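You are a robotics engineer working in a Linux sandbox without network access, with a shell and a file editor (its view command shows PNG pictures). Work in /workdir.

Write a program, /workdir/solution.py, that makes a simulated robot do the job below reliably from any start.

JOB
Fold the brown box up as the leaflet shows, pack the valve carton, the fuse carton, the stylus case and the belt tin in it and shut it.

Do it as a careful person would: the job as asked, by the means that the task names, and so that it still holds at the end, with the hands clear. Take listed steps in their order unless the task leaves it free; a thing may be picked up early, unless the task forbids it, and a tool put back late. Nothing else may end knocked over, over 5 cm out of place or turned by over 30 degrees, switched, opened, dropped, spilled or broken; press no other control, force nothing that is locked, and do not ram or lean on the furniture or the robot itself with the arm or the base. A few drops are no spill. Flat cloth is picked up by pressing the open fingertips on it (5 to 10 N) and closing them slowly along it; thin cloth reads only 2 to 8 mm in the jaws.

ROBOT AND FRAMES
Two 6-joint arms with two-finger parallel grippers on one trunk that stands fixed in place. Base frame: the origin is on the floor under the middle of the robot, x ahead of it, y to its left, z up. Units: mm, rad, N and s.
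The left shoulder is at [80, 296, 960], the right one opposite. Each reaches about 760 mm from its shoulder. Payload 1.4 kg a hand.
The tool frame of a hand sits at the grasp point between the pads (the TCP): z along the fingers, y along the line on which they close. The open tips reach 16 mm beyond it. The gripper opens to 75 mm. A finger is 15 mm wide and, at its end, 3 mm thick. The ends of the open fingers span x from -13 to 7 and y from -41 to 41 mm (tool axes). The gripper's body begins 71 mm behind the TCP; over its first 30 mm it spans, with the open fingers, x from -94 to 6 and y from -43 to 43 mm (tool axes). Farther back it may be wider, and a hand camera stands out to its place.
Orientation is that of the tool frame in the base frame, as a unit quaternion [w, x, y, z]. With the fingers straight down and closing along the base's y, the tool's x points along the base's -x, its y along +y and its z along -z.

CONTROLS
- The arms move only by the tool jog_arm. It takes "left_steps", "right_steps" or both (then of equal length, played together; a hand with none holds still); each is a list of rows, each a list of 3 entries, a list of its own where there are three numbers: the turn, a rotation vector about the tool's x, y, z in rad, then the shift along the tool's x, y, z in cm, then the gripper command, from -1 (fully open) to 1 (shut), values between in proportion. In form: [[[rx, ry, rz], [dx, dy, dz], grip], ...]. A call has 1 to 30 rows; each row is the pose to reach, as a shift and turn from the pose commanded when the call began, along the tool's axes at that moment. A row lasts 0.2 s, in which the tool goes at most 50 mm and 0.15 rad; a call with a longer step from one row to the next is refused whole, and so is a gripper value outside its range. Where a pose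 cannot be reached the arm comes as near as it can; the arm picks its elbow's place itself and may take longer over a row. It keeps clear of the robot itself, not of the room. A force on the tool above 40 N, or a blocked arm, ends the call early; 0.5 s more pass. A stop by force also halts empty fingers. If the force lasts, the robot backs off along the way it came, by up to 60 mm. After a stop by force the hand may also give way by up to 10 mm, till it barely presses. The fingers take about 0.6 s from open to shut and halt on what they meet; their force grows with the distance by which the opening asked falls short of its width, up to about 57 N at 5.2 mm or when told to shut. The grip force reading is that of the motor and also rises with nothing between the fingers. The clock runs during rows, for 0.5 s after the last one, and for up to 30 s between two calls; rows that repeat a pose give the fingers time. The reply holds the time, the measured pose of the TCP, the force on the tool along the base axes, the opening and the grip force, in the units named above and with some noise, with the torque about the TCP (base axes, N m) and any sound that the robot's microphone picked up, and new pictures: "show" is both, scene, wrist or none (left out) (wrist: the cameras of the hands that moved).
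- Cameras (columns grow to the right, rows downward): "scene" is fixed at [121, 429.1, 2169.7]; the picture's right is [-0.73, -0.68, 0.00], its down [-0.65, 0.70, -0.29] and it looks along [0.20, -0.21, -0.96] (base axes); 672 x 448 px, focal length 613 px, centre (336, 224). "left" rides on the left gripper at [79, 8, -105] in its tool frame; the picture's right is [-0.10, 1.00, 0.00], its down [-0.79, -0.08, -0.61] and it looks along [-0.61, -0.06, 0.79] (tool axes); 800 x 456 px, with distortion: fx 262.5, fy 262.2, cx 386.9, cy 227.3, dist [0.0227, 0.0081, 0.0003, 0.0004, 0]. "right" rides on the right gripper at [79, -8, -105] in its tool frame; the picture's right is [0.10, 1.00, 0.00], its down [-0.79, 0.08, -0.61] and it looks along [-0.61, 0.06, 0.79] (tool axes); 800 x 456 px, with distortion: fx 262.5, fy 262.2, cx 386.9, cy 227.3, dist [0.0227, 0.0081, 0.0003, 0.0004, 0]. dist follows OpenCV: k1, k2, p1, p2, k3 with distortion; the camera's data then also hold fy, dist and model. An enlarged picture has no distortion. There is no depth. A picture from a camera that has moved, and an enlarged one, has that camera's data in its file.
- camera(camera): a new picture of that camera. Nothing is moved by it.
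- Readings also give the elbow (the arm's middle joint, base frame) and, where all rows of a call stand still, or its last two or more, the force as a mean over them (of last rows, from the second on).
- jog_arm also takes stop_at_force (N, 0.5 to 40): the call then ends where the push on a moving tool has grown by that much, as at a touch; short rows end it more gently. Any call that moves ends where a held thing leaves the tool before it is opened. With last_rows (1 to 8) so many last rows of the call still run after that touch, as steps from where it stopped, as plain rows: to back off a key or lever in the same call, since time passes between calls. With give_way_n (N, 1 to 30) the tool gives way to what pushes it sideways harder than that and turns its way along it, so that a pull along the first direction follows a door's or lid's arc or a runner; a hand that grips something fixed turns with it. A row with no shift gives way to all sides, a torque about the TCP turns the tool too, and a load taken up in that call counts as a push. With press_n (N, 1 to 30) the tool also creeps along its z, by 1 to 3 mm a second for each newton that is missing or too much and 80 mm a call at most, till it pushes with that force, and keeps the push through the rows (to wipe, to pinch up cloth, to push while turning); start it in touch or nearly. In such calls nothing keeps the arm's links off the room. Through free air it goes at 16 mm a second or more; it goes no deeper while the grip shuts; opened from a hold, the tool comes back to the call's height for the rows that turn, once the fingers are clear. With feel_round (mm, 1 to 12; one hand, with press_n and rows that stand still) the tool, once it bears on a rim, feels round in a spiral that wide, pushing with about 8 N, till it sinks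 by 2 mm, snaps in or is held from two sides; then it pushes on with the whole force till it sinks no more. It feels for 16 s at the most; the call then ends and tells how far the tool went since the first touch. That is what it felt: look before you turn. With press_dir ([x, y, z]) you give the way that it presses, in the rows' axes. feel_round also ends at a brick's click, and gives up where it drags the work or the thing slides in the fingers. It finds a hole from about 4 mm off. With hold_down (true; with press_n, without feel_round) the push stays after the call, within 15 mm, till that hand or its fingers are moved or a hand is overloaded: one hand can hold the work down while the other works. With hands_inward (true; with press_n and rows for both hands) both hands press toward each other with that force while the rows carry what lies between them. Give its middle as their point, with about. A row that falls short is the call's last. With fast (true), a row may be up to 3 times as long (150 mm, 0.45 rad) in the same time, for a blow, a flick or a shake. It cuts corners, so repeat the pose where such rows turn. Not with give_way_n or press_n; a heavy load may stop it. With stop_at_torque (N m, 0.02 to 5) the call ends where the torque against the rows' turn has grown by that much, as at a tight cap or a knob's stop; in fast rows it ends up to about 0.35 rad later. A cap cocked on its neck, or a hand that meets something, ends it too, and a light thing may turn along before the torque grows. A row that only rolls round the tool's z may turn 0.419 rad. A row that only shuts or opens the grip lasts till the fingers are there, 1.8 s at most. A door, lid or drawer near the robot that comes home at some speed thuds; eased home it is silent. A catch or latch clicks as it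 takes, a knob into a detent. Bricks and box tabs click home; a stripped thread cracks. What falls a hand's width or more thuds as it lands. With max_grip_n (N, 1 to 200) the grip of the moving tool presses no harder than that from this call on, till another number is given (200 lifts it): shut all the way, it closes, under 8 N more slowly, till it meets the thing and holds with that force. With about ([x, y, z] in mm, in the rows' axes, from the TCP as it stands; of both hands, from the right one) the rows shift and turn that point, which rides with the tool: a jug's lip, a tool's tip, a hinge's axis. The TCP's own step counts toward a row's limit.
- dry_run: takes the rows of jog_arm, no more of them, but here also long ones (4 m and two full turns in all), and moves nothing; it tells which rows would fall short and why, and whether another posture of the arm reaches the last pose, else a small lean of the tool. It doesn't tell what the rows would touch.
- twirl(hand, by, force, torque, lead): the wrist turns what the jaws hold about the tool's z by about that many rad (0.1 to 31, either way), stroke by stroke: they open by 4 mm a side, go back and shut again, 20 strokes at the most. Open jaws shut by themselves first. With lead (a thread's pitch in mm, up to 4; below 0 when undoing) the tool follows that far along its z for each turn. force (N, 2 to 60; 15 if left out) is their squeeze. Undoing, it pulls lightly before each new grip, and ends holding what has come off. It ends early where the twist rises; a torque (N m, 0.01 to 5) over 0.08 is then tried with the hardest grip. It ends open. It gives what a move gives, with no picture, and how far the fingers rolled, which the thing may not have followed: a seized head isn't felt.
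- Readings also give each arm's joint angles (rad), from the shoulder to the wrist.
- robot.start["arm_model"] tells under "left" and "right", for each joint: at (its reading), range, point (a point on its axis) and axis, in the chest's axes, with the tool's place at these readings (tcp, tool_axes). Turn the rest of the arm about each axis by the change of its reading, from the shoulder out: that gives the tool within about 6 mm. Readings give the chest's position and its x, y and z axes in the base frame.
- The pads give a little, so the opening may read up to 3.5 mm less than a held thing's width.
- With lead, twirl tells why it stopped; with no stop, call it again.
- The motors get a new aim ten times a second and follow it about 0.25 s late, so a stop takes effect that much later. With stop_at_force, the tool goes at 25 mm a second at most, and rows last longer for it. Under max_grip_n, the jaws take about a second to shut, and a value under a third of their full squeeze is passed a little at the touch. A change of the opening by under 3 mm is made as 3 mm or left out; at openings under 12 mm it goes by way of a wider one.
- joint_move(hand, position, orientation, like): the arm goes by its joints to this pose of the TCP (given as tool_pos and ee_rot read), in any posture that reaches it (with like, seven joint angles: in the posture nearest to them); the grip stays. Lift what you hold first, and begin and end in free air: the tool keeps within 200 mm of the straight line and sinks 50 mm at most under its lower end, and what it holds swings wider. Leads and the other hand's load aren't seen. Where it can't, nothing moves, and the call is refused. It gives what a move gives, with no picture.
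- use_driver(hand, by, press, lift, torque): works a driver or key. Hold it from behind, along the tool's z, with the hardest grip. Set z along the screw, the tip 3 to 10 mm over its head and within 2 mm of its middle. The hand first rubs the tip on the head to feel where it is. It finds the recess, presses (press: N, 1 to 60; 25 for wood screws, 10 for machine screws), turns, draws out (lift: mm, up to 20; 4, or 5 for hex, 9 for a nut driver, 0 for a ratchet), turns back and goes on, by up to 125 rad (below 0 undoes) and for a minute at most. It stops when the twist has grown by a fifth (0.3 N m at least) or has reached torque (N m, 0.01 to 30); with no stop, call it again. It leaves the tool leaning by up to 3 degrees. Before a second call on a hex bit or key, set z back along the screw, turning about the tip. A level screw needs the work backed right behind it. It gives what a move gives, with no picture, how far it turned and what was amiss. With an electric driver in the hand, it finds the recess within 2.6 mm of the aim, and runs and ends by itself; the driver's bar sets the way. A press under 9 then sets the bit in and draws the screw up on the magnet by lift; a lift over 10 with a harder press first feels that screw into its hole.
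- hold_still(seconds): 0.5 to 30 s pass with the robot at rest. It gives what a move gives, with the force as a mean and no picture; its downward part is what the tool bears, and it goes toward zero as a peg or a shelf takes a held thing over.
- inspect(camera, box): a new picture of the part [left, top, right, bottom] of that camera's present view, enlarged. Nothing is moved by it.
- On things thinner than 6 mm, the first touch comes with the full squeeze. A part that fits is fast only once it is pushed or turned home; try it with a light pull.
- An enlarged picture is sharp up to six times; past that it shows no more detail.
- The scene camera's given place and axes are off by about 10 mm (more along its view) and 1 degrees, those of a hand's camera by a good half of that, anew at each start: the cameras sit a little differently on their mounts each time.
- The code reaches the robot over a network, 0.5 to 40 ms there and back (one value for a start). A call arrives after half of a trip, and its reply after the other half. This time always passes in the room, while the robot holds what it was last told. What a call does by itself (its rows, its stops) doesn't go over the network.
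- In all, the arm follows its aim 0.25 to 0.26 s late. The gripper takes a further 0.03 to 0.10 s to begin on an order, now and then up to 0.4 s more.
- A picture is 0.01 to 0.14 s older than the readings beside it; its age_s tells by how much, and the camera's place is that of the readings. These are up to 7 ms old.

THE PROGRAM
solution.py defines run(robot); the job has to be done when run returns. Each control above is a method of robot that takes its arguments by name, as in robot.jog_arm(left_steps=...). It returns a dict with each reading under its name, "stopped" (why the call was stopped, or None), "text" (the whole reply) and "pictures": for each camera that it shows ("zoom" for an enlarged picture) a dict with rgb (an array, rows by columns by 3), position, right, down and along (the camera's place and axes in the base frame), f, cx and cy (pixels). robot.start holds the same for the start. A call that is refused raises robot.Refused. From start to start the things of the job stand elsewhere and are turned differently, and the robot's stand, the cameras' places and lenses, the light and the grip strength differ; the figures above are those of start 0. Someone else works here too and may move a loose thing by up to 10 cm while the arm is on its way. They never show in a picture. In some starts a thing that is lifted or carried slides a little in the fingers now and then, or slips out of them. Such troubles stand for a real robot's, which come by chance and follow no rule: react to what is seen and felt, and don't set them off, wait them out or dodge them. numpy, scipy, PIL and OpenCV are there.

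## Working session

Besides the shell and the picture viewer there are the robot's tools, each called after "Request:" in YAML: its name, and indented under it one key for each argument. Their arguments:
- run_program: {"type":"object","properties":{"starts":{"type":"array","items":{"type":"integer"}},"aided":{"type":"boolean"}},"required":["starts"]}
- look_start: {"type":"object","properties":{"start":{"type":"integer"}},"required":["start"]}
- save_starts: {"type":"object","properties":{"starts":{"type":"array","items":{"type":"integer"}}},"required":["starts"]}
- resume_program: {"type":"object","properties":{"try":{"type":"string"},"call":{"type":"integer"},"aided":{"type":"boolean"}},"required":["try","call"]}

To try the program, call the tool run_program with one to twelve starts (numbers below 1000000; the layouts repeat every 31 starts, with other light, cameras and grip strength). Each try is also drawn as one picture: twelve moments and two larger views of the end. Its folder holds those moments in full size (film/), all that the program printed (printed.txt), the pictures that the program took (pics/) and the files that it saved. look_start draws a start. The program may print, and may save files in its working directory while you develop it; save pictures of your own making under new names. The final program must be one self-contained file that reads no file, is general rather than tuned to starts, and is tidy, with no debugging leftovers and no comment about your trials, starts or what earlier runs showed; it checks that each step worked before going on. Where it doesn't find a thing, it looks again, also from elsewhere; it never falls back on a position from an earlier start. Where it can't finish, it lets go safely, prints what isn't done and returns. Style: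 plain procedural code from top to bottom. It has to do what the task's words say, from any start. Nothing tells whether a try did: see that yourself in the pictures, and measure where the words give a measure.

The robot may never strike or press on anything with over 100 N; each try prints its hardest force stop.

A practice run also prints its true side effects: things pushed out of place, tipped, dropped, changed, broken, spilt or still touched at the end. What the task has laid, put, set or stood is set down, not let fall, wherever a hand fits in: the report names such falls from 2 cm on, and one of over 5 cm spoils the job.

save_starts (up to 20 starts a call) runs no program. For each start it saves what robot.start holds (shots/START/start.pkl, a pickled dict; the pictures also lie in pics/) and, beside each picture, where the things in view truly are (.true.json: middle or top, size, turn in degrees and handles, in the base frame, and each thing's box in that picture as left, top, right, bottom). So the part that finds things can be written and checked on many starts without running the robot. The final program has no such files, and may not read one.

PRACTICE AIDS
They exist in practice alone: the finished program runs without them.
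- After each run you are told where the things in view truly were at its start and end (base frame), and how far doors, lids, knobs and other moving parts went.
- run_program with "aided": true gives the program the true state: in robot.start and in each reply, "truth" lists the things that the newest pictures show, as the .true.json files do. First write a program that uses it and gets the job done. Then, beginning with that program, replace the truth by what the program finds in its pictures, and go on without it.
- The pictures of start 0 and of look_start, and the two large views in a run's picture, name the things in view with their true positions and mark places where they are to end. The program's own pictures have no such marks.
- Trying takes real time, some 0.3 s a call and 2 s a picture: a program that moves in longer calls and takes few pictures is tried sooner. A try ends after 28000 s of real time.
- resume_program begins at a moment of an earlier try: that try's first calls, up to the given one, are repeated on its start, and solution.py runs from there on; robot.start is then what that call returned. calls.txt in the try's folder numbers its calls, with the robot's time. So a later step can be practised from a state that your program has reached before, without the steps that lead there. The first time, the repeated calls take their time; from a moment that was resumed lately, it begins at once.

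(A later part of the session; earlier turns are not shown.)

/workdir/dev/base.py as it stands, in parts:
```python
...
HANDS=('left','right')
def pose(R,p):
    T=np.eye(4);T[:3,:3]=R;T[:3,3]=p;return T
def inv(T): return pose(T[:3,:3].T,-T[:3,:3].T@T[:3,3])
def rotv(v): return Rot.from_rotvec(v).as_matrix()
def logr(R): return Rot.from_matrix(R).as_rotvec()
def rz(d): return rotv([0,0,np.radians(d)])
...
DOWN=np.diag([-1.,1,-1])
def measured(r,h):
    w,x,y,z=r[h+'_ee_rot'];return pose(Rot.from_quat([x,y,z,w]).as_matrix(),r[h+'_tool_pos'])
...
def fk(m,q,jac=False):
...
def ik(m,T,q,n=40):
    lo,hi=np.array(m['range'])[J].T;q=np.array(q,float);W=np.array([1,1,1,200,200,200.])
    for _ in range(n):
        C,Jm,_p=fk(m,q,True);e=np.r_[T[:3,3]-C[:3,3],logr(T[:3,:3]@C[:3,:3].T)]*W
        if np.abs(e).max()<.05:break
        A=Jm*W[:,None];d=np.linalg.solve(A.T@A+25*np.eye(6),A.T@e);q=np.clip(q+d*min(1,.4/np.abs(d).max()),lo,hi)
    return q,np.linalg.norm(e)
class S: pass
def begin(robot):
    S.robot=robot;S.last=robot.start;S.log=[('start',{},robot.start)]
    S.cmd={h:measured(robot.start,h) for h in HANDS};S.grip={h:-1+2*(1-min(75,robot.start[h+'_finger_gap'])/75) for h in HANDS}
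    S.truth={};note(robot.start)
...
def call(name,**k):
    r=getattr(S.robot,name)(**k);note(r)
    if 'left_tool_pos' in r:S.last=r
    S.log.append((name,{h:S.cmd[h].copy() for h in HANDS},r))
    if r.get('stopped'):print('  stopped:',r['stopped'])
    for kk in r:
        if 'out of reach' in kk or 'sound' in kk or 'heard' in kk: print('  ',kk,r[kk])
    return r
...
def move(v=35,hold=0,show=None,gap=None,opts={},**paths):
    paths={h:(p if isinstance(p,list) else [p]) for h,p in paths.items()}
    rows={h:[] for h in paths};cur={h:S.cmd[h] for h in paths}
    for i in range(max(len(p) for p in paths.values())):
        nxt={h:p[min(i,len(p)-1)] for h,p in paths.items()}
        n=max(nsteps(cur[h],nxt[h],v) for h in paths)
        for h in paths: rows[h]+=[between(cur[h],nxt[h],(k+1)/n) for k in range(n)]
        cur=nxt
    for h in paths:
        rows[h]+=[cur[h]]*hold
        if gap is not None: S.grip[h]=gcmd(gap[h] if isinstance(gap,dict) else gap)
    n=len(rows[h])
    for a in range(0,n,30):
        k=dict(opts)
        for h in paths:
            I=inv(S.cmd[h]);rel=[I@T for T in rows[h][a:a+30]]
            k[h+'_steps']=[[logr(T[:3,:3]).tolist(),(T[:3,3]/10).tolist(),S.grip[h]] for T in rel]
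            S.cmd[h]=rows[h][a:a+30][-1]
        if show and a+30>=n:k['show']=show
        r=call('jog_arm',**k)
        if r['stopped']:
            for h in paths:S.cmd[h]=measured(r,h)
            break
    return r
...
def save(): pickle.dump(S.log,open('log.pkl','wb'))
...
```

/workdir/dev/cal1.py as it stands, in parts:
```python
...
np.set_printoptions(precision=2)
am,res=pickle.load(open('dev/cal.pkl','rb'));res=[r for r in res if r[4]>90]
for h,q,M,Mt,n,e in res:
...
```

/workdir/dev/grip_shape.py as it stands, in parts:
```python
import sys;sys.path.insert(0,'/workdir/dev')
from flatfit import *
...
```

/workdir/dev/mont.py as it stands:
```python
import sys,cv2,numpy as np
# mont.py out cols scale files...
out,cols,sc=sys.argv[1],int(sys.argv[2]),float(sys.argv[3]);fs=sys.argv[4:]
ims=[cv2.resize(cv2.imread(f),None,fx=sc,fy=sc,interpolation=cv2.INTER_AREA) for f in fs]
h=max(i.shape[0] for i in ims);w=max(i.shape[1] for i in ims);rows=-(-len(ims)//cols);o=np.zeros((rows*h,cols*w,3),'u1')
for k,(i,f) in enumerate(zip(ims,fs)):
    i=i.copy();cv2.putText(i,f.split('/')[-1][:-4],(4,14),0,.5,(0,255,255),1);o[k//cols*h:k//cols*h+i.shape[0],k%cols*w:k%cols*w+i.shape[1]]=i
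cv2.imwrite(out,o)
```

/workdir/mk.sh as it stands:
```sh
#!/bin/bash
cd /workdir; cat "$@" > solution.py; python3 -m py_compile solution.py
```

View /workdir/pics/m.png

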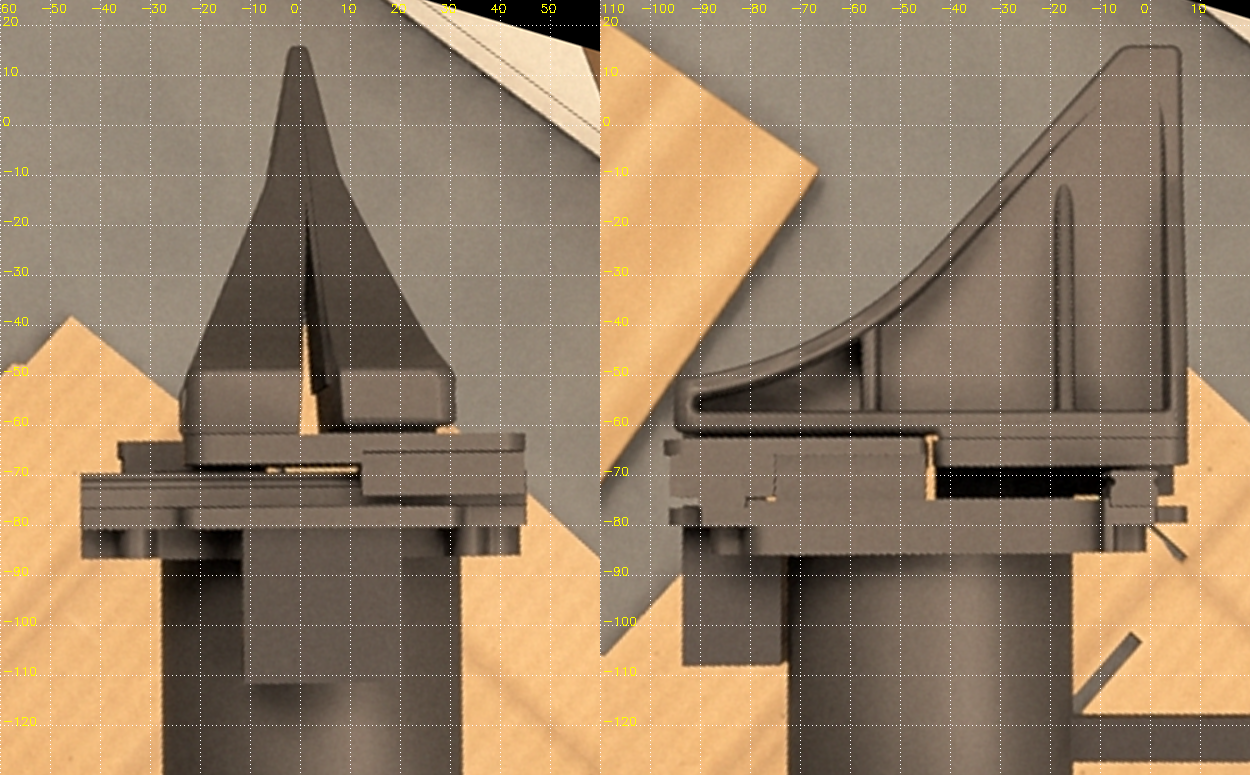

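```bash
cd /workdir; cat > dev/cal2.py <<'E'
import sys;sys.path.insert(0,'/workdir/dev')
from base import *
from scipy.optimize import least_squares
np.set_printoptions(precision=2)
am,res=pickle.load(open('dev/cal.pkl','rb'))
prev={h:np.array(am[h]['at'])[J] for h in HANDS};R=[]
for h,q,M,Mt,n,e in res:
    dq=q-prev[h];prev[h]=q
    if n>90:R.append((h,q,M,Mt,np.tanh(dq/.02)))
def tw(x): return pose(rotv(np.radians(x[3:6])),x[:3])
def grav(m,q):
    F,Jm,pt=fk(m,q,True);ax=Jm[3:].T
    coms=[(pt[1]+pt[2])/2,(pt[2]+pt[3])/2,pt[3],pt[4],(F@[-44,0,-90,1])[:3]];ms=[1.47,.98,.47,.4,.7];own=[1,2,3,4,5]
    return np.array([sum(ax[j]@np.cross(c-pt[j],[0,0,-9.81*mm])/1000 for c,mm,o in zip(coms,ms,own) if o>=j) for j in range(6)])
G=[grav(am[r[0]],r[1]) for r in R]
def f(x,u1,u2,u3):
    out=[];B=pose(rz(x[2]),[432+x[0],160+x[1],0])@pose(np.eye(3),[-432,-160,0])
    for (h,q,M,Mt,sg),g in zip(R,G):
        y=x[21:].reshape(2,-1)[HANDS.index(h)]
        P=fk(am[h],q+np.radians(y[:6]+x[3:9]*g+x[9:15]*sg+x[15:21]*np.tanh(g/.1)))@inv(fk(am[h],q))@M@tw(y[6:12]);E=B@Mt
        out+=[P[:3,3]-E[:3,3],np.degrees(logr(P[:3,:3]@E[:3,:3].T))*3]
    sig=np.r_[.4,.4,.3,[u1]*6,[u2]*6,[u3]*6,np.tile(np.r_[[2]*6,[3]*3,[.5]*3],2)]
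    return np.r_[np.concatenate(out)/.7,x/sig]
for use in ((1e-3,1e-3,1e-3),(1,1e-3,1e-3),(1e-3,1,1e-3),(1e-3,1e-3,1),(1,1,1)):
    s=least_squares(f,np.zeros(45),args=use);print(use,s.x[:3],s.x[3:9],s.x[9:15],s.x[15:21]);print(s.x[21:].reshape(2,-1));r=s.fun[:6*len(R)].reshape(-1,6)*.7;print('  rms',r.std(0))
E
python3 dev/cal2.py
```

```text
(0.001, 0.001, 0.001) [-0.96  1.89  0.6 ] [-0. -0.  0.  0.  0.  0.] [-0. -0. -0.  0. -0.  0.] [-0.  0. -0.  0.  0.  0.]
[[-1.38  1.05 -1.36  2.24 -1.02  2.19  5.63 -2.22 -2.58  0.07  0.58 -0.07]
 [ 0.86 -0.22  1.08 -1.14  1.19  3.48  3.85  0.1   1.97 -0.34 -0.2   0.24]]
  rms [1.7  1.68 1.16 0.89 0.93 0.51]
(1, 0.001, 0.001) [-0.98  1.98  0.57] [ 0.   -0.01  0.32  0.34  0.53  0.  ] [-0. -0.  0.  0. -0.  0.] [ 0.  0. -0.  0.  0.  0.]
[[-1.29  0.95 -2.8   2.29 -0.96  2.27  5.42 -1.55 -1.27  0.01  0.62 -0.08]
 [ 0.86 -0.22 -0.55 -1.3   1.18  3.52  3.84  0.06  2.91 -0.33 -0.19  0.24]]
  rms [1.5  1.63 1.12 0.77 0.84 0.5 ]
(0.001, 1, 0.001) [-0.89  1.91  0.72] [-0. -0.  0.  0. -0.  0.] [-0.15 -0.08 -0.1  -0.   -0.09  0.08] [-0.  0.  0.  0.  0.  0.]
[[-1.39  1.03 -1.27  2.19 -1.03  2.28  5.22 -2.42 -2.75  0.05  0.55 -0.08]
 [ 0.74 -0.11  1.27 -1.4   1.12  3.34  4.01  1.09  0.63 -0.36 -0.18  0.2 ]]
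  rms [1.38 1.68 1.16 0.76 0.94 0.53]
(0.001, 0.001, 1) [-0.93  1.84  0.61] [-0.  0.  0.  0. -0.  0.] [-0. -0. -0.  0. -0.  0.] [ 0.    0.1  -0.07  0.38  0.12  0.06]
[[-1.34  0.8  -1.47  2.38 -1.05  2.26  5.69 -1.71 -1.01 -0.03  0.56 -0.07]
 [ 0.84 -0.4   1.2  -1.47  1.14  3.46  3.83  0.13  2.45 -0.35 -0.21  0.24]]
  rms [1.56 1.63 1.21 0.77 0.8  0.51]
(1, 1, 1) [-0.72  1.89  0.76] [ 0.   -0.02  0.33 -0.11 -1.61  0.01] [-0.16 -0.02  0.03  0.05 -0.02  0.08] [-0.    0.17 -0.56  0.23  0.49  0.08]
[[-1.28  0.85 -2.3   2.29 -1.01  2.43  4.99 -1.49 -1.41 -0.06  0.59 -0.1 ]
 [ 0.73 -0.16  0.06 -1.48  1.04  3.3   3.79  1.19  1.21 -0.4  -0.19  0.19]]
  rms [1.21 1.52 1.1  0.72 0.8  0.53]
```

```bash
cd /workdir; cat > dev/cal_s2.py <<'E'
def setcal():
    S.dq={'left':np.radians([-1.38,1.05,-1.35,2.24,-1.02,2.19]),'right':np.radians([0.86,-0.22,1.08,-1.14,1.19,3.48])}
    S.B=pose(rz(8.6),[431,161.9,740])
E
cat > dev/exp.py <<'E'
TIP=pose(np.eye(3),[0,0,16])
def qnow(h): return np.array(S.last[h+'_joint angles'])[J]
def tool(p,cam,lean=0,toward=0):
    """tip pose in the box frame; cam: azimuth of the camera side; lean degrees toward azimuth"""
    a=np.radians(toward);return pose(rotv(np.radians(lean)*np.array([-np.sin(a),np.cos(a),0]))@rz(cam-180)@DOWN,p)
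def tocmd(h,Ts):
    m=S.am[h];q=qnow(h)+S.dq[h];out=[]
    for T in Ts:
        q,e=ik(m,S.B@T@inv(TIP),q,80)
        if e>1:print('  ik short',h,round(e,1),T[:3,3],q)
        out.append(fk(m,q-S.dq[h]))
    return out
def tipnow(h):
    m=S.am[h];q=qnow(h);return inv(S.B)@fk(m,q+S.dq[h])@inv(fk(m,q))@measured(S.last,h)@TIP
SH={'left side':'LS','right side':'RS','left front ear':'LF','left back ear':'LB','right front ear':'RF','right back ear':'RB','front wall':'FW','wall top':'WT','inner wall':'IW','back wall':'BW','lid':'LID','left lid wing':'LW','right lid wing':'RW','lid flap':'FL'}
def state():
    T={t['name']:t for t in S.last.get('truth',[])}
    s=' '.join(f"{v}{T['brown box '+k]['now']:.0f}" for k,v in SH.items() if 'brown box '+k in T and abs(T['brown box '+k]['now'])>.5)
    b=T.get('brown box');return s+(f" box{b['centre'][0]:.0f},{b['centre'][1]:.0f},{b['centre'][2]:.0f},y{b['yaw']:.0f},t{b['tilt']}" if b else '')
def go(tag=None,**k):
    for h in HANDS:
        if h in k:
            Ts=k[h] if isinstance(k[h],list) else [k[h]];S.aim[h]=Ts[-1];k[h]=tocmd(h,Ts)
    r=move(**k)
    if tag is not None:
        print(f"#{len(S.log)-1+S.n0}",tag,' '.join(f"{h[0].upper()} {tipnow(h)[:3,3]} d{tipnow(h)[:3,3]-S.aim[h][:3,3]} F{S.B[:3,:3].T@r[h+'_contact_force']}" for h in HANDS if h in k),state())
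    return r
def zoomat(P,half,cam='scene'):
    p=S.scene;d=(S.B@np.r_[P,1])[:3]-p['position'];z=d@p['along'];u=d@p['right']/z*p['f']+p['cx'];v=d@p['down']/z*p['f']+p['cy'];s=half/z*p['f']
    H,W=p['rgb'].shape[:2];w=s*1.5;u=np.clip(u,w,W-w);v=np.clip(v,s,H-s)
    return call('inspect',camera=cam,box=[int(u-w),int(v-s),int(u+w),int(v+s)])
def start(robot):
    begin(robot);S.am=robot.start['arm_model'];S.scene=robot.start['pictures']['scene'];S.aim={};S.n0=0;setcal()
E
cat > dev/e3.py <<'E'
def run(robot):
    start(robot)
    H=lambda z:tool([20,-10,z],225,35,-90)
    L=lambda x,z:tool([x,20,z],90,20,180)
    go('above',right=H(40),left=L(-160,40),gap=0,hold=2)
    for z in (10,4,0,-4,-8):go('press',right=H(z),left=L(-160,z),v=10,hold=2)
    go('',left=L(-160,-1),v=10,hold=2,show='both')
    for x in (-152,-148,-145,-142,-139):go('in',left=L(x,-1),v=5,hold=2)
    for a in (10,20,30,45,60):
        go(f'arc{a}',left=L(-96.5-43*np.cos(np.radians(a)),43*np.sin(np.radians(a))),v=4,hold=1,show='wrist' if a in (20,45) else None)
    for x in (-105,-95,-85,-75):go('push',left=L(x,32),v=5,hold=1)
    call('camera',camera='left')
    for x in (-85,-95,-110,-130):go('back',left=L(x,32),v=5,hold=1)
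    for i in range(2):call('hold_still',seconds=5);print(state())
    save()
E
./mk.sh dev/base.py dev/cal_s2.py dev/exp.py dev/e3.py
```

```text
(no output)
```

Request:
run_program:
  starts: [2]
  aided: true

```text
start 2: the program ran to its end; ended at 47 s after 28 calls; force stops 0; side effects: spares box is still touched; picture: runs/007_start2/film.png
truly, at the start (base frame, mm): brown box middle [432.0, 160.0, 741.0], turned 8.0 degrees; valve carton middle [302.0, -117.0, 762.0], turned -84.0 degrees; brown box inside top [432.0, 162.0, 743.0], turned 8.0 degrees; fuse carton middle [371.0, -142.0, 762.0], turned -99.0 degrees; stylus case middle [442.0, -107.0, 760.0], turned -78.0 degrees; belt tin middle [516.0, -137.0, 759.0], turned -90.0 degrees; brown box left side middle [313.0, 143.0, 741.0], turned to 0.0 degrees (shut 90.0, open 0.0); brown box left front ear middle [327.0, 49.0, 741.0], turned to -0.0 degrees (shut 90.0, open 0.0); brown box left back ear middle [300.0, 235.0, 741.0], turned to 0.0 degrees (shut 90.0, open 0.0); brown box front wall middle [446.0, 68.0, 741.0], turned to -0.0 degrees (shut 90.0, open 0.0); brown box wall top middle [449.0, 40.0, 741.0], turned to -0.0 degrees (shut 90.0, open 0.0); brown box back wall middle [419.0, 252.0, 741.0], turned to -0.0 degrees (shut 90.0, open 0.0); brown box inner wall middle [453.0, 14.0, 741.0], turned to -0.0 degrees (shut 90.0, open 0.0); brown box left lid wing middle [298.0, 327.0, 741.0], turned to 0.0 degrees (shut 90.0, open 0.0); putty tin middle [520.0, -375.0, 757.0], turned -100.0 degrees; brown box lid middle [407.0, 339.0, 741.0], turned to -0.0 degrees (shut 90.0, open 0.0)
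truly, at the end (base frame, mm): brown box middle [433.0, 161.0, 741.0], turned 8.0 degrees; brown box inside top [432.0, 162.0, 743.0], turned 8.0 degrees; stylus case middle [442.0, -107.0, 760.0], turned -78.0 degrees; belt tin middle [516.0, -137.0, 759.0], turned -90.0 degrees; brown box left side middle [313.0, 143.0, 741.0], turned to 0.0 degrees (shut 90.0, open 0.0); brown box front wall middle [446.0, 68.0, 741.0], turned to 0.0 degrees (shut 90.0, open 0.0); brown box left back ear middle [300.0, 235.0, 741.0], turned to 0.0 degrees (shut 90.0, open 0.0); brown box wall top middle [450.0, 41.0, 741.0], turned to -0.0 degrees (shut 90.0, open 0.0); brown box inner wall middle [454.0, 14.0, 741.0], turned to -0.0 degrees (shut 90.0, open 0.0); brown box right side middle [552.0, 178.0, 742.0], turned to 0.0 degrees (shut 90.0, open 0.0); brown box left front ear middle [327.0, 49.0, 742.0], turned to 0.0 degrees (shut 90.0, open 0.0); brown box back wall middle [419.0, 253.0, 741.0], turned to 0.0 degrees (shut 90.0, open 0.0); brown box right front ear middle [565.0, 84.0, 742.0], turned to 0.0 degrees (shut 90.0, open 0.0); brown box left lid wing middle [298.0, 327.0, 741.0], turned to 0.0 degrees (shut 90.0, open 0.0); brown box right back ear middle [539.0, 269.0, 742.0], turned to 0.0 degrees (shut 90.0, open 0.0); brown box lid middle [407.0, 340.0, 741.0], turned to -0.0 degrees (shut 90.0, open 0.0)
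truly, parts that move: brown box left side turns from 90 (shut) to 0 (open) degrees: 0 at the start, 0 to 0 on the way, 0 at the end; brown box left front ear turns from 90 (shut) to 0 (open) degrees: -0 at the start, -0 to -0 on the way, 0 at the end; brown box left back ear turns from 90 (shut) to 0 (open) degrees: 0 at the start, 0 to 0 on the way, 0 at the end; brown box front wall turns from 90 (shut) to 0 (open) degrees: -0 at the start, -0 to -0 on the way, 0 at the end; brown box wall top turns from 90 (shut) to 0 (open) degrees: -0 at the start, -0 to -0 on the way, -0 at the end; brown box back wall turns from 90 (shut) to 0 (open) degrees: -0 at the start, -0 to -0 on the way, 0 at the end; brown box inner wall turns from 90 (shut) to 0 (open) degrees: -0 at the start, -0 to -0 on the way, -0 at the end; brown box left lid wing turns from 90 (shut) to 0 (open) degrees: 0 at the start, 0 to 0 on the way, 0 at the end
 -10.4   1.8] F[-1.4 -0.2 -0.2]  box432,160,741,y8,t0
  ik short right 16.7 [ 20. -10.   0.] [ 0.7  1.4  0.5  0.9  1.1 -0.1]
#4 press L [-159.9   18.7    2.4] d[ 0.1 -1.3  2.4] F[0.1 0.6 3.9] R [  6.7 -19.8   4.8] d[-13.3  -9.8   4.8] F[0.1 0.1 1.3]  box433,160,741,y8,t0
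  ik short right 16.6 [ 20. -10.  -4.] [ 0.7  1.4  0.5  0.9  1.1 -0.1]
#5 press L [-159.7   19.     2.1] d[ 0.3 -1.   6.1] F[-1.2 -0.1  9.2] R [  6.9 -19.8   4.5] d[-13.1  -9.8   8.5] F[-1.1 -0.2  2.3]  box433,160,741,y8,t0
  ik short right 16.6 [ 20. -10.  -8.] [ 0.7  1.4  0.5  0.9  1.1 -0.1]
#6 press L [-159.3   19.5    1.8] d[ 0.7 -0.5  9.8] F[-4.1  1.2 13.1] R [  6.5 -19.7   4.2] d[-13.5  -9.7  12.2] F[ 1.1 -0.8  3.4]  box433,160,741,y8,t0
#7  L [-159.2   19.5    2.3] d[ 0.8 -0.5  3.3] F[-1.5 -2.   4.7]  box433,160,741,y8,t0
#8 in L [-158.6   20.1    2.2] d[-6.6  0.1  3.2] F[-6.8 -1.1  9.8]  box433,160,741,y8,t0
#9 in L [-158.1   20.3    2.2] d[-10.1   0.3   3.2] F[-6.9 -0.8  8.6]  box433,160,741,y8,t0
#10 in L [-157.9   20.4    2.1] d[-12.9   0.4   3.1] F[-8.6 -1.3 10.8]  box433,160,741,y8,t0
#11 in L [-157.4   20.7    2.1] d[-15.4   0.7   3.1] F[-9.4 -1.3 12.5]  box433,160,741,y8,t0
#12 in L [-157.3   20.9    2. ] d[-18.3   0.9   3. ] F[-10.3  -1.   12.9]  box433,160,741,y8,t0
#13 arc10 L [-148.4   23.5    4.5] d[-9.5  3.5 -3. ] F[-2.  -1.1  0.1]  box433,160,741,y8,t0
#14 arc20 L [-140.6   19.1   11.6] d[-3.7 -0.9 -3.1] F[-0.2  0.1 -0.9]  box433,160,741,y8,t0
#15 arc30 L [-138.    19.3   17.9] d[-4.3 -0.7 -3.6] F[-0.7 -0.3 -1.3]  box433,160,741,y8,t0
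#16 arc45 L [-130.1   19.7   27.5] d[-3.2 -0.3 -2.9] F[-0.1  0.5 -0.3]  box433,160,741,y8,t0
#17 arc60 L [-120.7   20.8   34.5] d[-2.7  0.8 -2.7] F[ 0.3 -0.3 -0.8]  box433,160,741,y8,t0
#18 push L [-107.3   21.8   31.8] d[-2.3  1.8 -0.2] F[-1.6  0.6  0.6]  box433,160,741,y8,t0
#19 push L [-95.5  20.2  33.7] d[-0.5  0.2  1.7] F[-0.9  1.3  0.9]  box433,160,741,y8,t0
#20 push L [-85.8  20.7  33.2] d[-0.8  0.7  1.2] F[-0.5  0.4  0.9]  box433,160,741,y8,t0
#21 push L [-74.8  19.9  33.5] d[ 0.2 -0.1  1.5] F[-0.1  0.1  0.4]  box433,160,741,y8,t0
#23 back L [-83.5  20.6  31.1] d[ 1.5  0.6 -0.9] F[ 1.7 -1.  -1.2]  box433,160,741,y8,t0
#24 back L [-95.2  20.9  30.6] d[-0.2  0.9 -1.4] F[ 2.  -1.1 -0.4]  box433,160,741,y8,t0
#25 back L [-110.7   21.3   30.1] d[-0.7  1.3 -1.9] F[ 1.3 -1.5 -0.8]  box433,160,741,y8,t0
#26 back L [-130.1   20.4   30.7] d[-0.1  0.4 -1.3] F[ 1.2 -0.2 -1.2]  box433,161,741,y8,t0
 box433,161,741,y8,t0
 box433,161,741,y8,t0
```

```bash
cd /workdir; cat > dev/stiff.py <<'E'
import sys;sys.path.insert(0,'/workdir/dev')
from base import *
import matplotlib
E
cat > dev/stiff.py <<'E'
import sys;sys.path.insert(0,'/workdir/dev')
from base import *
np.set_printoptions(precision=2)
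rows=[]
for run in sys.argv[1:]:
    log=pickle.load(open(run+'/log.pkl','rb'));am=log[0][2]['arm_model'];prev={h:np.array(am[h]['at'])[J] for h in HANDS};pc=log[1][1]
    for n,c,r in log[1:]:
        if n!='jog_arm':continue
        for h in HANDS:
            q=np.array(r[h+'_joint angles'])[J];F,Jm,_=fk(am[h],q,True);M=measured(r,h)
            e=np.r_[c[h][:3,3]-M[:3,3],logr(c[h][:3,:3]@M[:3,:3].T)];d=ik(am[h],c[h],q)[0]-q
            f=np.array(r.get(h+'_mean force',r[h+'_contact_force']));tau=Jm[:3].T@f/1000+Jm[3:].T@r[h+'_torque']
            mv=q-prev[h];prev[h]=q
            if abs(mv).max()>1e-3 or abs(f).max()>3: rows.append((h,run,d,tau,mv))
for h,run,d,tau,mv in rows:
    if '005' in run: print(h[0],'lag*sign deg',np.degrees(d*np.sign(mv)),'tau',tau*np.sign(mv))
for h,run,d,tau,mv in rows:
    if '007' in run and abs(tau).max()>1.5: print(h[0],'lag deg',np.degrees(d),'tau',tau)
D=np.array([r[2] for r in rows]);T=np.array([r[3] for r in rows])
print('kp',-(D*T).sum(0)/(D*D).sum(0),'corr',[round(np.corrcoef(D[:,j],T[:,j])[0,1],2) for j in range(6)])
E
python3 dev/stiff.py runs/005_start2 runs/007_start2
```

```text
l lag*sign deg [ 0.15  0.27  0.26  0.17  0.24 -0.02] tau [ 0.37  0.32 -1.5   1.01 -0.15  0.08]
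l lag*sign deg [ 0.29 -0.17  0.19  0.03 -0.04  0.16] tau [-0.16  0.14 -0.24  0.07 -0.05 -0.02]
l lag*sign deg [-0.06  0.47  0.33  0.23  0.54  0.3 ] tau [ 0.06  0.36 -1.21  0.78 -0.06 -0.1 ]
l lag*sign deg [0.09 0.32 0.4  0.41 0.16 0.05] tau [-0.03  0.25 -0.54  0.35 -0.02 -0.04]
l lag*sign deg [ 0.17 -0.33 -0.14 -0.25  0.24  0.17] tau [ 0.11 -0.07  0.38 -0.33 -0.07 -0.02]
l lag*sign deg [ 0.23 -0.46 -0.23 -0.35  0.52  0.07] tau [ 0.24 -0.36  1.53 -1.22  0.1   0.24]
l lag*sign deg [ 0.1  -0.53 -0.42  0.57  0.19  0.19] tau [-0.08 -0.3   0.67  0.58 -0.01 -0.06]
l lag*sign deg [ 0.03 -0.5   0.08 -0.09  0.17  0.21] tau [ 0.18  0.49 -0.58 -0.15  0.1   0.04]
l lag*sign deg [-0.07  0.45  0.35  0.57  0.22  0.3 ] tau [-0.22  0.38 -0.92  0.56  0.06 -0.05]
l lag*sign deg [0.05 0.48 0.11 0.33 0.46 0.23] tau [-0.08  0.36 -1.66 -1.18 -0.01  0.1 ]
l lag*sign deg [ 0.15  0.09  0.    0.11 -0.45  0.2 ] tau [ 0.06  0.32 -0.84  0.59 -0.04 -0.08]
l lag*sign deg [ 0.18 -0.39 -0.28 -0.26  0.27  0.27] tau [-0.26 -0.04  0.41 -0.31  0.09 -0.03]
l lag*sign deg [ 0.29 -0.37 -0.42 -0.54  0.41  0.44] tau [-0.04 -0.07  0.21 -0.16 -0.01 -0.06]
l lag*sign deg [-0.11  0.12  0.22  0.02  0.25  0.46] tau [-0.14  0.4  -1.33 -0.87  0.01 -0.18]
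l lag*sign deg [ 0.01 -0.55  0.64  0.52 -0.19  0.01] tau [-0.13 -0.49 -1.87  1.24 -0.16 -0.23]
l lag*sign deg [-0.    0.43  0.53  0.   -0.   -0.  ] tau [ 0.    0.09 -0.41  0.   -0.    0.  ]
r lag*sign deg [ 0.07  0.54 -0.37  0.23  0.34 -0.23] tau [-0.23  0.13  1.21 -0.83  0.12 -0.02]
l lag*sign deg [-0.    0.    0.47  0.   -0.   -0.11] tau [ 0.    0.   -0.41  0.   -0.   -0.08]
r lag*sign deg [0.2  0.48 0.46 0.35 0.43 0.23] tau [-0.5   0.63 -1.92  1.48  0.28 -0.26]
r lag*sign deg [ 0.23 -0.11 -0.56  0.68  0.38  0.22] tau [-0.6  -0.28  0.66  0.47  0.17  0.08]
l lag*sign deg [-0.11  0.   -0.    0.   -0.    0.  ] tau [-0.04 -0.    0.    0.   -0.    0.  ]
r lag*sign deg [0.19 0.63 2.19 1.01 0.35 0.1 ] tau [-0.05  0.2   0.19 -0.51 -0.05 -0.04]
r lag*sign deg [ 0.09 -0.33 -0.62 -0.71 -0.03  0.09] tau [-0.11 -0.18  0.66 -0.52  0.02 -0.09]
r lag*sign deg [0.18 0.84 1.03 0.69 0.32 0.33] tau [-0.22 -0.27  0.3  -0.25  0.04 -0.06]
r lag*sign deg [ 0.11  0.5  -0.17 -0.09  0.34  0.29] tau [ 0.23  0.49 -1.09  0.91  0.12  0.14]
r lag*sign deg [-0.01  0.54  0.51  0.73  0.43  0.32] tau [-0.32  0.23 -1.11  0.71 -0.18 -0.11]
r lag*sign deg [0.13 0.68 1.08 0.93 0.29 0.25] tau [-0.9   0.67 -1.34  1.02  0.1  -0.23]
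r lag*sign deg [ 0.02  0.04 -0.22  0.14  0.32  0.32] tau [ 0.31  0.29 -0.48  0.38 -0.09  0.02]
r lag*sign deg [-68.28 -55.98 -81.69 -22.75   4.11 -64.09] tau [-0.44 -0.93  0.42  0.07  0.1  -0.12]
l lag deg [ 0.06  1.54  0.22 -1.55  0.1  -0.18] tau [ 0.43 -1.88 -0.76  0.19  0.3  -0.08]
l lag deg [-0.28  2.27  0.3  -2.6  -0.53 -0.18] tau [ 0.59 -2.47 -0.57  0.49  0.38 -0.01]
r lag deg [ 0.02  1.79 -0.75 -0.59 -0.29 -0.16] tau [-0.59 -2.16 -1.45 -0.63  0.04  0.  ]
r lag deg [ 0.02  1.79 -0.75 -0.54 -0.29 -0.16] tau [-0.32 -2.06 -1.04 -0.06 -0.1   0.09]
l lag deg [-1.22  1.11 -0.41 -1.25 -0.13 -0.88] tau [ 1.45 -1.63  0.06  0.53 -0.3   0.2 ]
l lag deg [-1.19  1.42 -0.34 -2.32  0.93 -0.98] tau [ 1.57 -1.38  0.45  0.75 -0.45  0.27]
r lag deg [ 0.02  1.79 -0.75 -0.54 -0.23 -0.16] tau [-0.3  -1.52 -0.8  -0.08 -0.06  0.07]
l lag deg [-1.35  1.62 -0.51 -2.75  1.34 -1.28] tau [ 1.72 -1.8   0.36  0.87 -0.41  0.23]
l lag deg [-1.4   1.82 -0.46 -3.33  1.92 -1.45] tau [ 1.8  -1.87  0.75  1.19 -0.44  0.32]
r lag deg [ 0.02  1.74 -0.76 -0.53 -0.23 -0.16] tau [-0.27 -1.57 -0.72  0.07 -0.09  0.06]
l lag deg [-1.49  1.97 -0.3  -4.15  2.61 -1.61] tau [ 1.94 -1.78  0.88  1.29 -0.56  0.31]
r lag deg [ 0.02  1.74 -0.76 -0.42 -0.23 -0.16] tau [-0.43 -1.67 -0.84 -0.04 -0.05  0.1 ]
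r lag deg [ 0.02  1.79 -0.75 -0.42 -0.11 -0.16] tau [-0.17 -2.34 -1.27 -0.2  -0.17  0.1 ]
r lag deg [ 0.02  1.74 -0.76 -0.42 -0.11 -0.16] tau [-0.   -1.81 -0.92 -0.06 -0.11  0.09]
r lag deg [ 0.02  1.74 -0.76 -0.42 -0.11 -0.16] tau [-0.38 -1.54 -0.66  0.13 -0.04  0.03]
r lag deg [ 0.02  1.74 -0.76 -0.42 -0.11 -0.16] tau [-0.74 -2.21 -1.22 -0.23  0.01  0.04]
r lag deg [ 0.02  1.74 -0.76 -0.42 -0.11 -0.16] tau [-0.85 -1.78 -0.89 -0.04  0.1   0.05]
r lag deg [ 0.02  1.74 -0.76 -0.42 -0.11 -0.16] tau [-0.21 -1.73 -0.9  -0.09 -0.09  0.04]
r lag deg [ 0.02  1.74 -0.76 -0.42 -0.   -0.16] tau [ 0.06 -1.68 -0.81  0.02 -0.17  0.11]
r lag deg [ 0.02  1.74 -0.76 -0.42 -0.   -0.16] tau [-0.5  -2.03 -1.15 -0.26 -0.03  0.05]
r lag deg [ 0.02  1.74 -0.76 -0.42 -0.   -0.16] tau [-0.42 -1.74 -0.88 -0.05 -0.07  0.06]
r lag deg [ 0.02  1.74 -0.76 -0.42 -0.   -0.16] tau [-0.43 -1.77 -0.92 -0.09 -0.07  0.12]
kp [-0.21  0.38  0.29  1.25  5.2  -0.07] corr [np.float64(0.08), np.float64(-0.06), np.float64(-0.04), np.float64(-0.08), np.float64(-0.35), np.float64(0.14)]
```

```bash
cd /workdir; python3 - <<'E'
s=open('dev/exp.py').read()
a=s.index('def tocmd');b=s.index('def tipnow')
s=s[:a]+'''KP=np.array([80,80,80,18,11,11.]);FRIC=np.radians([.15,.42,.42,.42,.3,.22])
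def tocmd(h,Ts,f=None,fine=True):
    m=S.am[h];q=qnow(h)+S.dq[h];out=[]
    for T in Ts:
        q0=q;W=S.B@T;q,e=ik(m,W@inv(TIP),q,80)
        if e>1:print('  ik short',h,round(e,1),T[:3,3],q)
        d=FRIC*np.clip((q-q0)/np.radians(.15),-1,1)*fine
        if f is not None:
            F,Jm,_=fk(m,q,True);fw=S.B[:3,:3]@f
            d=d+(Jm[:3].T@fw+Jm[3:].T@np.cross(W[:3,3]-F[:3,3],fw))/1000/KP
        out.append(fk(m,q-S.dq[h]+d))
    return out
'''+s[b:]
s=s.replace("def go(tag=None,**k):","def go(tag=None,f={},**k):").replace("k[h]=tocmd(h,Ts)","k[h]=tocmd(h,Ts,f.get(h))")
open('dev/exp.py','w').write(s)
E
cat > dev/e3.py <<'E'
def run(robot):
    start(robot)
    H=lambda z:tool([10,-20,z],225,40,-135)
    L=lambda x,z:tool([x,20,z],90,12,180)
    go('above',right=H(40),left=L(-149,40),gap=0,hold=2)
    go('near',right=H(10),left=L(-149,8),v=10,hold=2)
    go('press',right=H(4),f={'right':[0,0,-10]},v=10,hold=2)
    go('land',left=L(-149,1),f={'left':[0,0,-2]},v=3,hold=2)
    z=tipnow('left')[2,3]
    go('in',left=L(-146,z),f={'left':[3,0,-1]},v=2,hold=2,show='both')
    go('in',left=L(-146,z),f={'left':[5,0,0]},v=2,hold=2)
    for a in (5,10,20,30,45,60):
        c,s=np.cos(np.radians(a)),np.sin(np.radians(a))
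        go(f'arc{a}',left=L(-96.5-49.5*c,z+48*s),f={'left':[4*c,0,-3*s+1]},v=3,hold=1,show='wrist' if a in (20,45) else None)
    for x in (-105,-95,-85,-75):go('push',left=L(x,30),v=5,hold=1)
    call('camera',camera='left')
    for x in (-85,-95,-110,-130):go('back',left=L(x,30),v=5,hold=1)
    for i in range(2):call('hold_still',seconds=5);print(state())
    save()
E
./mk.sh dev/base.py dev/cal_s2.py dev/exp.py dev/e3.py
```

```text
(no output)
```

Request:
run_program:
  starts: [2]
  aided: true

```text
start 2: the program ran to its end; ended at 36 s after 23 calls; force stops 0; side effects: spares box is still touched; picture: runs/008_start2/film.png
truly, at the start (base frame, mm): brown box middle [432.0, 160.0, 741.0], turned 8.0 degrees; valve carton middle [302.0, -117.0, 762.0], turned -84.0 degrees; brown box inside top [432.0, 162.0, 743.0], turned 8.0 degrees; fuse carton middle [371.0, -142.0, 762.0], turned -99.0 degrees; stylus case middle [442.0, -107.0, 760.0], turned -78.0 degrees; belt tin middle [516.0, -137.0, 759.0], turned -90.0 degrees; brown box left side middle [313.0, 143.0, 741.0], turned to 0.0 degrees (shut 90.0, open 0.0); brown box left front ear middle [327.0, 49.0, 741.0], turned to -0.0 degrees (shut 90.0, open 0.0); brown box left back ear middle [300.0, 235.0, 741.0], turned to 0.0 degrees (shut 90.0, open 0.0); brown box front wall middle [446.0, 68.0, 741.0], turned to -0.0 degrees (shut 90.0, open 0.0); brown box wall top middle [449.0, 40.0, 741.0], turned to -0.0 degrees (shut 90.0, open 0.0); brown box back wall middle [419.0, 252.0, 741.0], turned to -0.0 degrees (shut 90.0, open 0.0); brown box inner wall middle [453.0, 14.0, 741.0], turned to -0.0 degrees (shut 90.0, open 0.0); brown box left lid wing middle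 [298.0, 327.0, 741.0], turned to 0.0 degrees (shut 90.0, open 0.0); putty tin middle [520.0, -375.0, 757.0], turned -100.0 degrees; brown box lid middle [407.0, 339.0, 741.0], turned to -0.0 degrees (shut 90.0, open 0.0)
truly, at the end (base frame, mm): brown box middle [433.0, 160.0, 741.0], turned 8.0 degrees; brown box inside top [432.0, 162.0, 743.0], turned 8.0 degrees; fuse carton middle [371.0, -142.0, 762.0], turned -99.0 degrees; stylus case middle [442.0, -107.0, 760.0], turned -78.0 degrees; belt tin middle [516.0, -137.0, 759.0], turned -90.0 degrees; brown box front wall middle [446.0, 68.0, 741.0], turned to 0.0 degrees (shut 90.0, open 0.0); brown box wall top middle [450.0, 41.0, 741.0], turned to -0.0 degrees (shut 90.0, open 0.0); brown box left side middle [313.0, 143.0, 741.0], turned to 0.0 degrees (shut 90.0, open 0.0); brown box left back ear middle [300.0, 235.0, 741.0], turned to 0.0 degrees (shut 90.0, open 0.0); brown box inner wall middle [454.0, 14.0, 742.0], turned to -0.0 degrees (shut 90.0, open 0.0); brown box right side middle [552.0, 177.0, 741.0], turned to 0.0 degrees (shut 90.0, open 0.0); brown box back wall middle [420.0, 253.0, 741.0], turned to 0.0 degrees (shut 90.0, open 0.0); brown box right front ear middle [565.0, 83.0, 742.0], turned to 0.0 degrees (shut 90.0, open 0.0); brown box left front ear middle [327.0, 49.0, 742.0], turned to 0.0 degrees (shut 90.0, open 0.0); brown box right back ear middle [539.0, 269.0, 741.0], turned to 0.0 degrees (shut 90.0, open 0.0); brown box left lid wing middle [298.0, 327.0, 741.0], turned to 0.0 degrees (shut 90.0, open 0.0)
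truly, parts that move: brown box left side turns from 90 (shut) to 0 (open) degrees: 0 at the start, 0 to 0 on the way, 0 at the end; brown box left front ear turns from 90 (shut) to 0 (open) degrees: -0 at the start, -0 to -0 on the way, 0 at the end; brown box left back ear turns from 90 (shut) to 0 (open) degrees: 0 at the start, 0 to 0 on the way, 0 at the end; brown box front wall turns from 90 (shut) to 0 (open) degrees: -0 at the start, -0 to -0 on the way, 0 at the end; brown box wall top turns from 90 (shut) to 0 (open) degrees: -0 at the start, -0 to -0 on the way, -0 at the end; brown box back wall turns from 90 (shut) to 0 (open) degrees: -0 at the start, -0 to -0 on the way, 0 at the end; brown box inner wall turns from 90 (shut) to 0 (open) degrees: -0 at the start, -0 to -0 on the way, -0 at the end; brown box left lid wing turns from 90 (shut) to 0 (open) degrees: 0 at the start, 0 to 0 on the way, 0 at the end
d out of reach, approached as far as the arm can row 2 (row 2: the arm would meet the other arm; short by 3.0 mm and 0.0 rad)
#8 arc10 L [-150.2   21.7    6.8] d[-5.   1.7 -8.4] F[ 0.  -0.5  0.1]  box433,160,741,y8,t0
   left hand out of reach, approached as far as the arm can row 2 (row 2: the arm would meet the other arm; short by 5.0 mm and 0.0 rad)
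#9 arc20 L [-150.3   21.8    6.8] d[ -7.3   1.8 -16.5] F[-0.3  0.1  0.4]  box433,160,741,y8,t0
   left hand out of reach, approached as far as the arm can row 2 (row 2: the arm would meet the other arm; short by 4.0 mm and 0.0 rad)
#10 arc30 L [-150.3   21.8    6.8] d[-11.    1.8 -24.1] F[-0.1 -0.4  0.5]  box433,160,741,y8,t0
   left hand out of reach, approached as far as the arm can row 2 (row 2: the arm would meet the other arm; short by 5.0 mm and 0.0 rad)
#11 arc45 L [-150.3   21.8    6.7] d[-18.8   1.8 -34.1] F[-0.2 -0.6  0.4]  box433,160,741,y8,t0
   left hand out of reach, approached as far as the arm can row 2 (row 2: the arm would meet the other arm; short by 5.0 mm and 0.017 rad)
#12 arc60 L [-150.4   21.9    6.7] d[-29.1   1.9 -41.8] F[-0.2  0.2  0. ]  box433,160,741,y8,t0
   left hand out of reach, approached as far as the arm can row 1 (row 1: the arm would meet the other arm; short by 4.0 mm and 0.0 rad)
#13 push L [-150.4   21.9    6.7] d[-45.4   1.9 -23.3] F[-0.6 -0.   1. ]  box433,160,741,y8,t0
   left hand out of reach, approached as far as the arm can row 1 (row 1: the arm would meet the other arm; short by 5.0 mm and 0.0 rad)
#14 push L [-150.4   21.9    6.7] d[-55.4   1.9 -23.3] F[0.9 0.4 0.8]  box433,160,741,y8,t0
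   left hand out of reach, approached as far as the arm can row 1 (row 1: the arm would meet the other arm; short by 4.0 mm and 0.0 rad)
#15 push L [-150.5   21.9    6.7] d[-65.5   1.9 -23.3] F[ 0.2 -0.2  0.6]  box433,160,741,y8,t0
   left hand out of reach, approached as far as the arm can row 1 (row 1: the arm would meet the other arm; short by 3.0 mm and 0.0 rad)
#16 push L [-150.5   21.9    6.7] d[-75.5   1.9 -23.3] F[ 0.3 -0.9  1.3]  box433,160,741,y8,t0
#18 back L [-161.3   23.2    4.3] d[-76.3   3.2 -25.7] F[ 0.8 -0.  -0.4]  box433,160,741,y8,t0
#19 back L [-172.3   23.7    3.5] d[-77.3   3.7 -26.5] F[ 1.3 -0.3 -1.4]  box433,160,741,y8,t0
#20 back L [-187.1   23.2    4.7] d[-77.1   3.2 -25.3] F[ 1.3 -1.4 -0.1]  box433,160,741,y8,t0
#21 back L [-205.1   20.8    7.6] d[-75.1   0.8 -22.4] F[ 0.9 -4.1 -1.2]  box433,160,741,y8,t0
 box433,160,741,y8,t0
 box433,160,741,y8,t0
```

```bash
cd /workdir; head -16 runs/008_start2/printed.txt; python3 dev/mont.py pics/m.png 2 1 runs/008_start2/pics/005_*.png
```

```text
#1 above L [-148.6   19.7   42.4] d[ 0.4 -0.3  2.4] F[-0.5  0.7  1.5] R [  8.5 -17.4  41.6] d[-1.5  2.6  1.6] F[-2.  -0.6  1. ]  box432,160,741,y8,t0
#2 near L [-150.2   21.5    6.9] d[-1.2  1.5 -1.1] F[ 0.4 -0.8  1.2] R [  7.2 -21.7   6.8] d[-2.8 -1.7 -3.2] F[ 3.1  2.  -1. ]  box432,160,741,y8,t0
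   right hand out of reach, approached as far as the arm can row 5 (row 5: the arm would meet the other arm; short by 5.0 mm and 0.017 rad)
#3 press R [  6.9 -23.1   3.4] d[-3.1 -3.1 -0.6] F[-2.5 -3.5  7.7]  box433,160,741,y8,t0
   left hand out of reach, approached as far as the arm can row 2 (row 2: the arm would meet the other arm; short by 6.0 mm and 0.0 rad)
#4 land L [-150.2   21.6    6.9] d[-1.2  1.6  5.9] F[0.5 0.3 0. ]  box433,160,741,y8,t0
   left hand out of reach, approached as far as the arm can row 2 (row 2: the arm would meet the other arm; short by 4.0 mm and 0.017 rad)
#5 in L [-150.3   21.6    6.8] d[-4.3  1.6 -0.1] F[-0.4  0.1  1.6]  box433,160,741,y8,t0
   left hand out of reach, approached as far as the arm can row 2 (row 2: the arm would meet the other arm; short by 4.0 mm and 0.017 rad)
#6 in L [-150.3   21.6    6.8] d[-4.3  1.6 -0.1] F[ 0.5 -0.8  0.8]  box433,160,741,y8,t0
   left hand out of reach, approached as far as the arm can row 2 (row 2: the arm would meet the other arm; short by 5.0 mm and 0.0 rad)
#7 arc5 L [-150.3   21.6    6.8] d[-4.4  1.6 -4.3] F[ 0.1 -0.6  0.1]  box433,160,741,y8,t0
   left hand out of reach, approached as far as the arm can row 2 (row 2: the arm would meet the other arm; short by 3.0 mm and 0.0 rad)
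#8 arc10 L [-150.2   21.7    6.8] d[-5.   1.7 -8.4] F[ 0.  -0.5  0.1]  box433,160,741,y8,t0
   left hand out of reach, approached as far as the arm can row 2 (row 2: the arm would meet the other arm; short by 5.0 mm and 0.0 rad)
#9 arc20 L [-150.3   21.8    6.8] d[ -7.3   1.8 -16.5] F[-0.3  0.1  0.4]  box433,160,741,y8,t0[ WARN:0@0.009] global loadsave.cpp:275 findDecoder imread_('runs/008_start2/pics/005_*.png'): can't open/read file: check file path/integrity
Traceback (most recent call last):
  File "/workdir/dev/mont.py", line 4, in <module>
    ims=[cv2.resize(cv2.imread(f),None,fx=sc,fy=sc,interpolation=cv2.INTER_AREA) for f in fs]
         ~~~~~~~~~~^^^^^^^^^^^^^^^^^^^^^^^^^^^^^^^^^^^^^^^^^^^^^^^^^^^^^^^^^^^^^
cv2.error: OpenCV(4.12.0) /io/opencv/modules/imgproc/src/resize.cpp:4208: error: (-215:Assertion failed) !ssize.empty() in function 'resize'
```

View /workdir/pics/m.png

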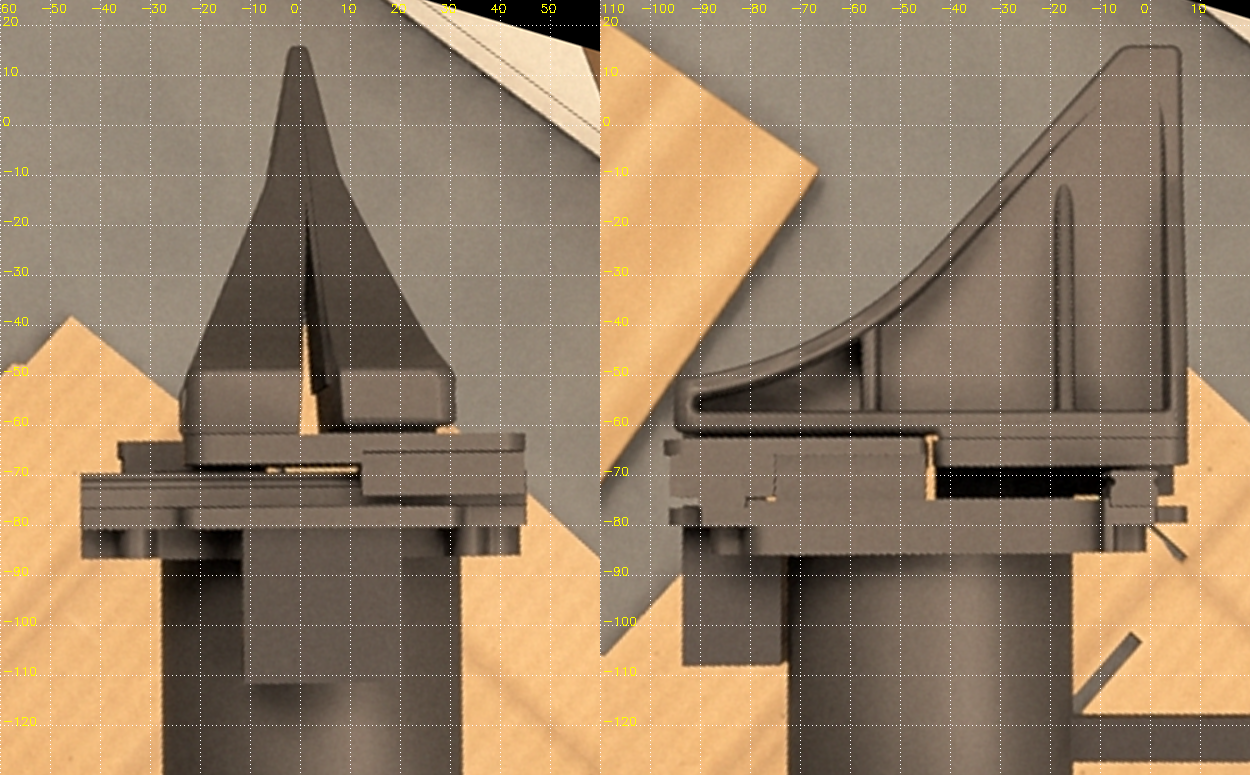

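```bash
cd /workdir; ls runs/008_start2/pics runs/008_start2/film; python3 dev/mont.py pics/m.png 2 1 $(ls runs/008_start2/pics/*scene.png | tail -1) $(ls runs/008_start2/pics/*left.png | tail -1)
```

```text
runs/008_start2/film:
00_0s.png
01_7s.png
02_7s.png
03_10s.png
04_16s.png
05_16s.png
06_21s.png
07_21s.png
08_31s.png
09_36s.png
10_36s.png
11_36s.png

runs/008_start2/pics:
000_left.json
000_left.png
000_right.json
000_right.png
000_scene.json
000_scene.png
006_left.json
006_left.png
006_scene.json
006_scene.png
010_left.json
010_left.png
012_left.json
012_left.png
019_left.json
019_left.png
```

View /workdir/pics/m.png

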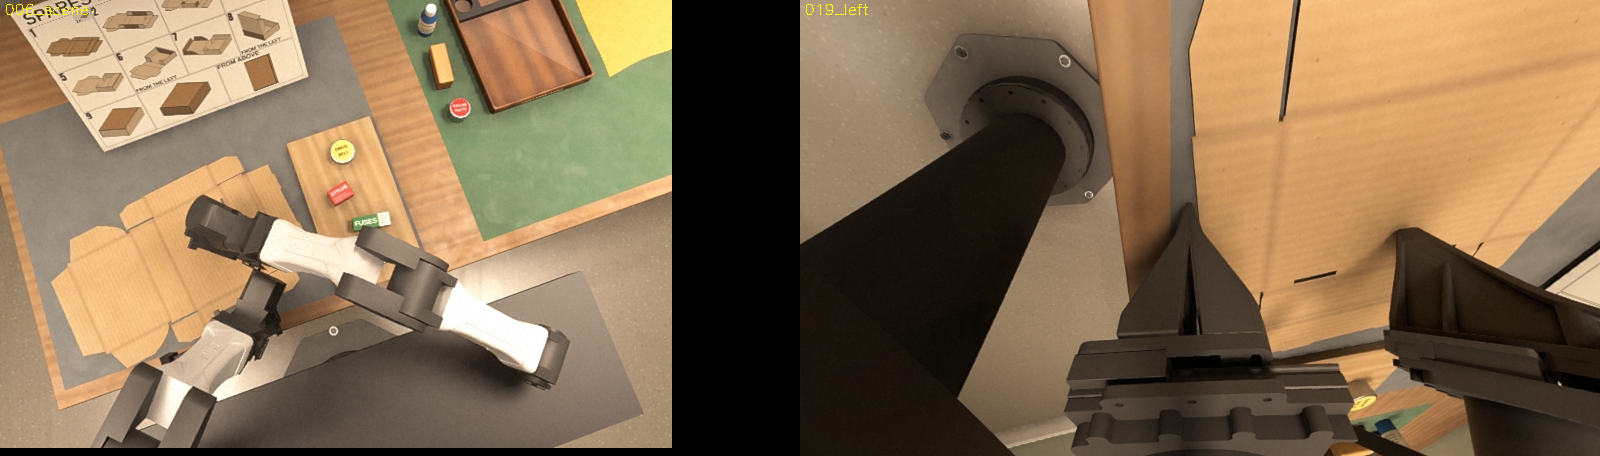

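```bash
cd /workdir; python3 - <<'E'
s=open('dev/base.py').read()
s=s.replace("""        if r['stopped']:
""","""        if any('out of reach' in kk for kk in r):save();raise SystemExit('short')
        if r['stopped']:
""").replace("raise SystemExit('short')","raise RuntimeError('short')")
open('dev/base.py','w').write(s)
s=open('dev/e3.py').read()
s=s.replace("H=lambda z:tool([10,-20,z],225,40,-135)","H=lambda z:tool([60,-45,z],240,40,-110)").replace("tool([x,20,z],90,12,180)","tool([x,45,z],90,25,130)")
open('dev/e3.py','w').write(s)
E
./mk.sh dev/base.py dev/cal_s2.py dev/exp.py dev/e3.py
```

```text
(no output)
```

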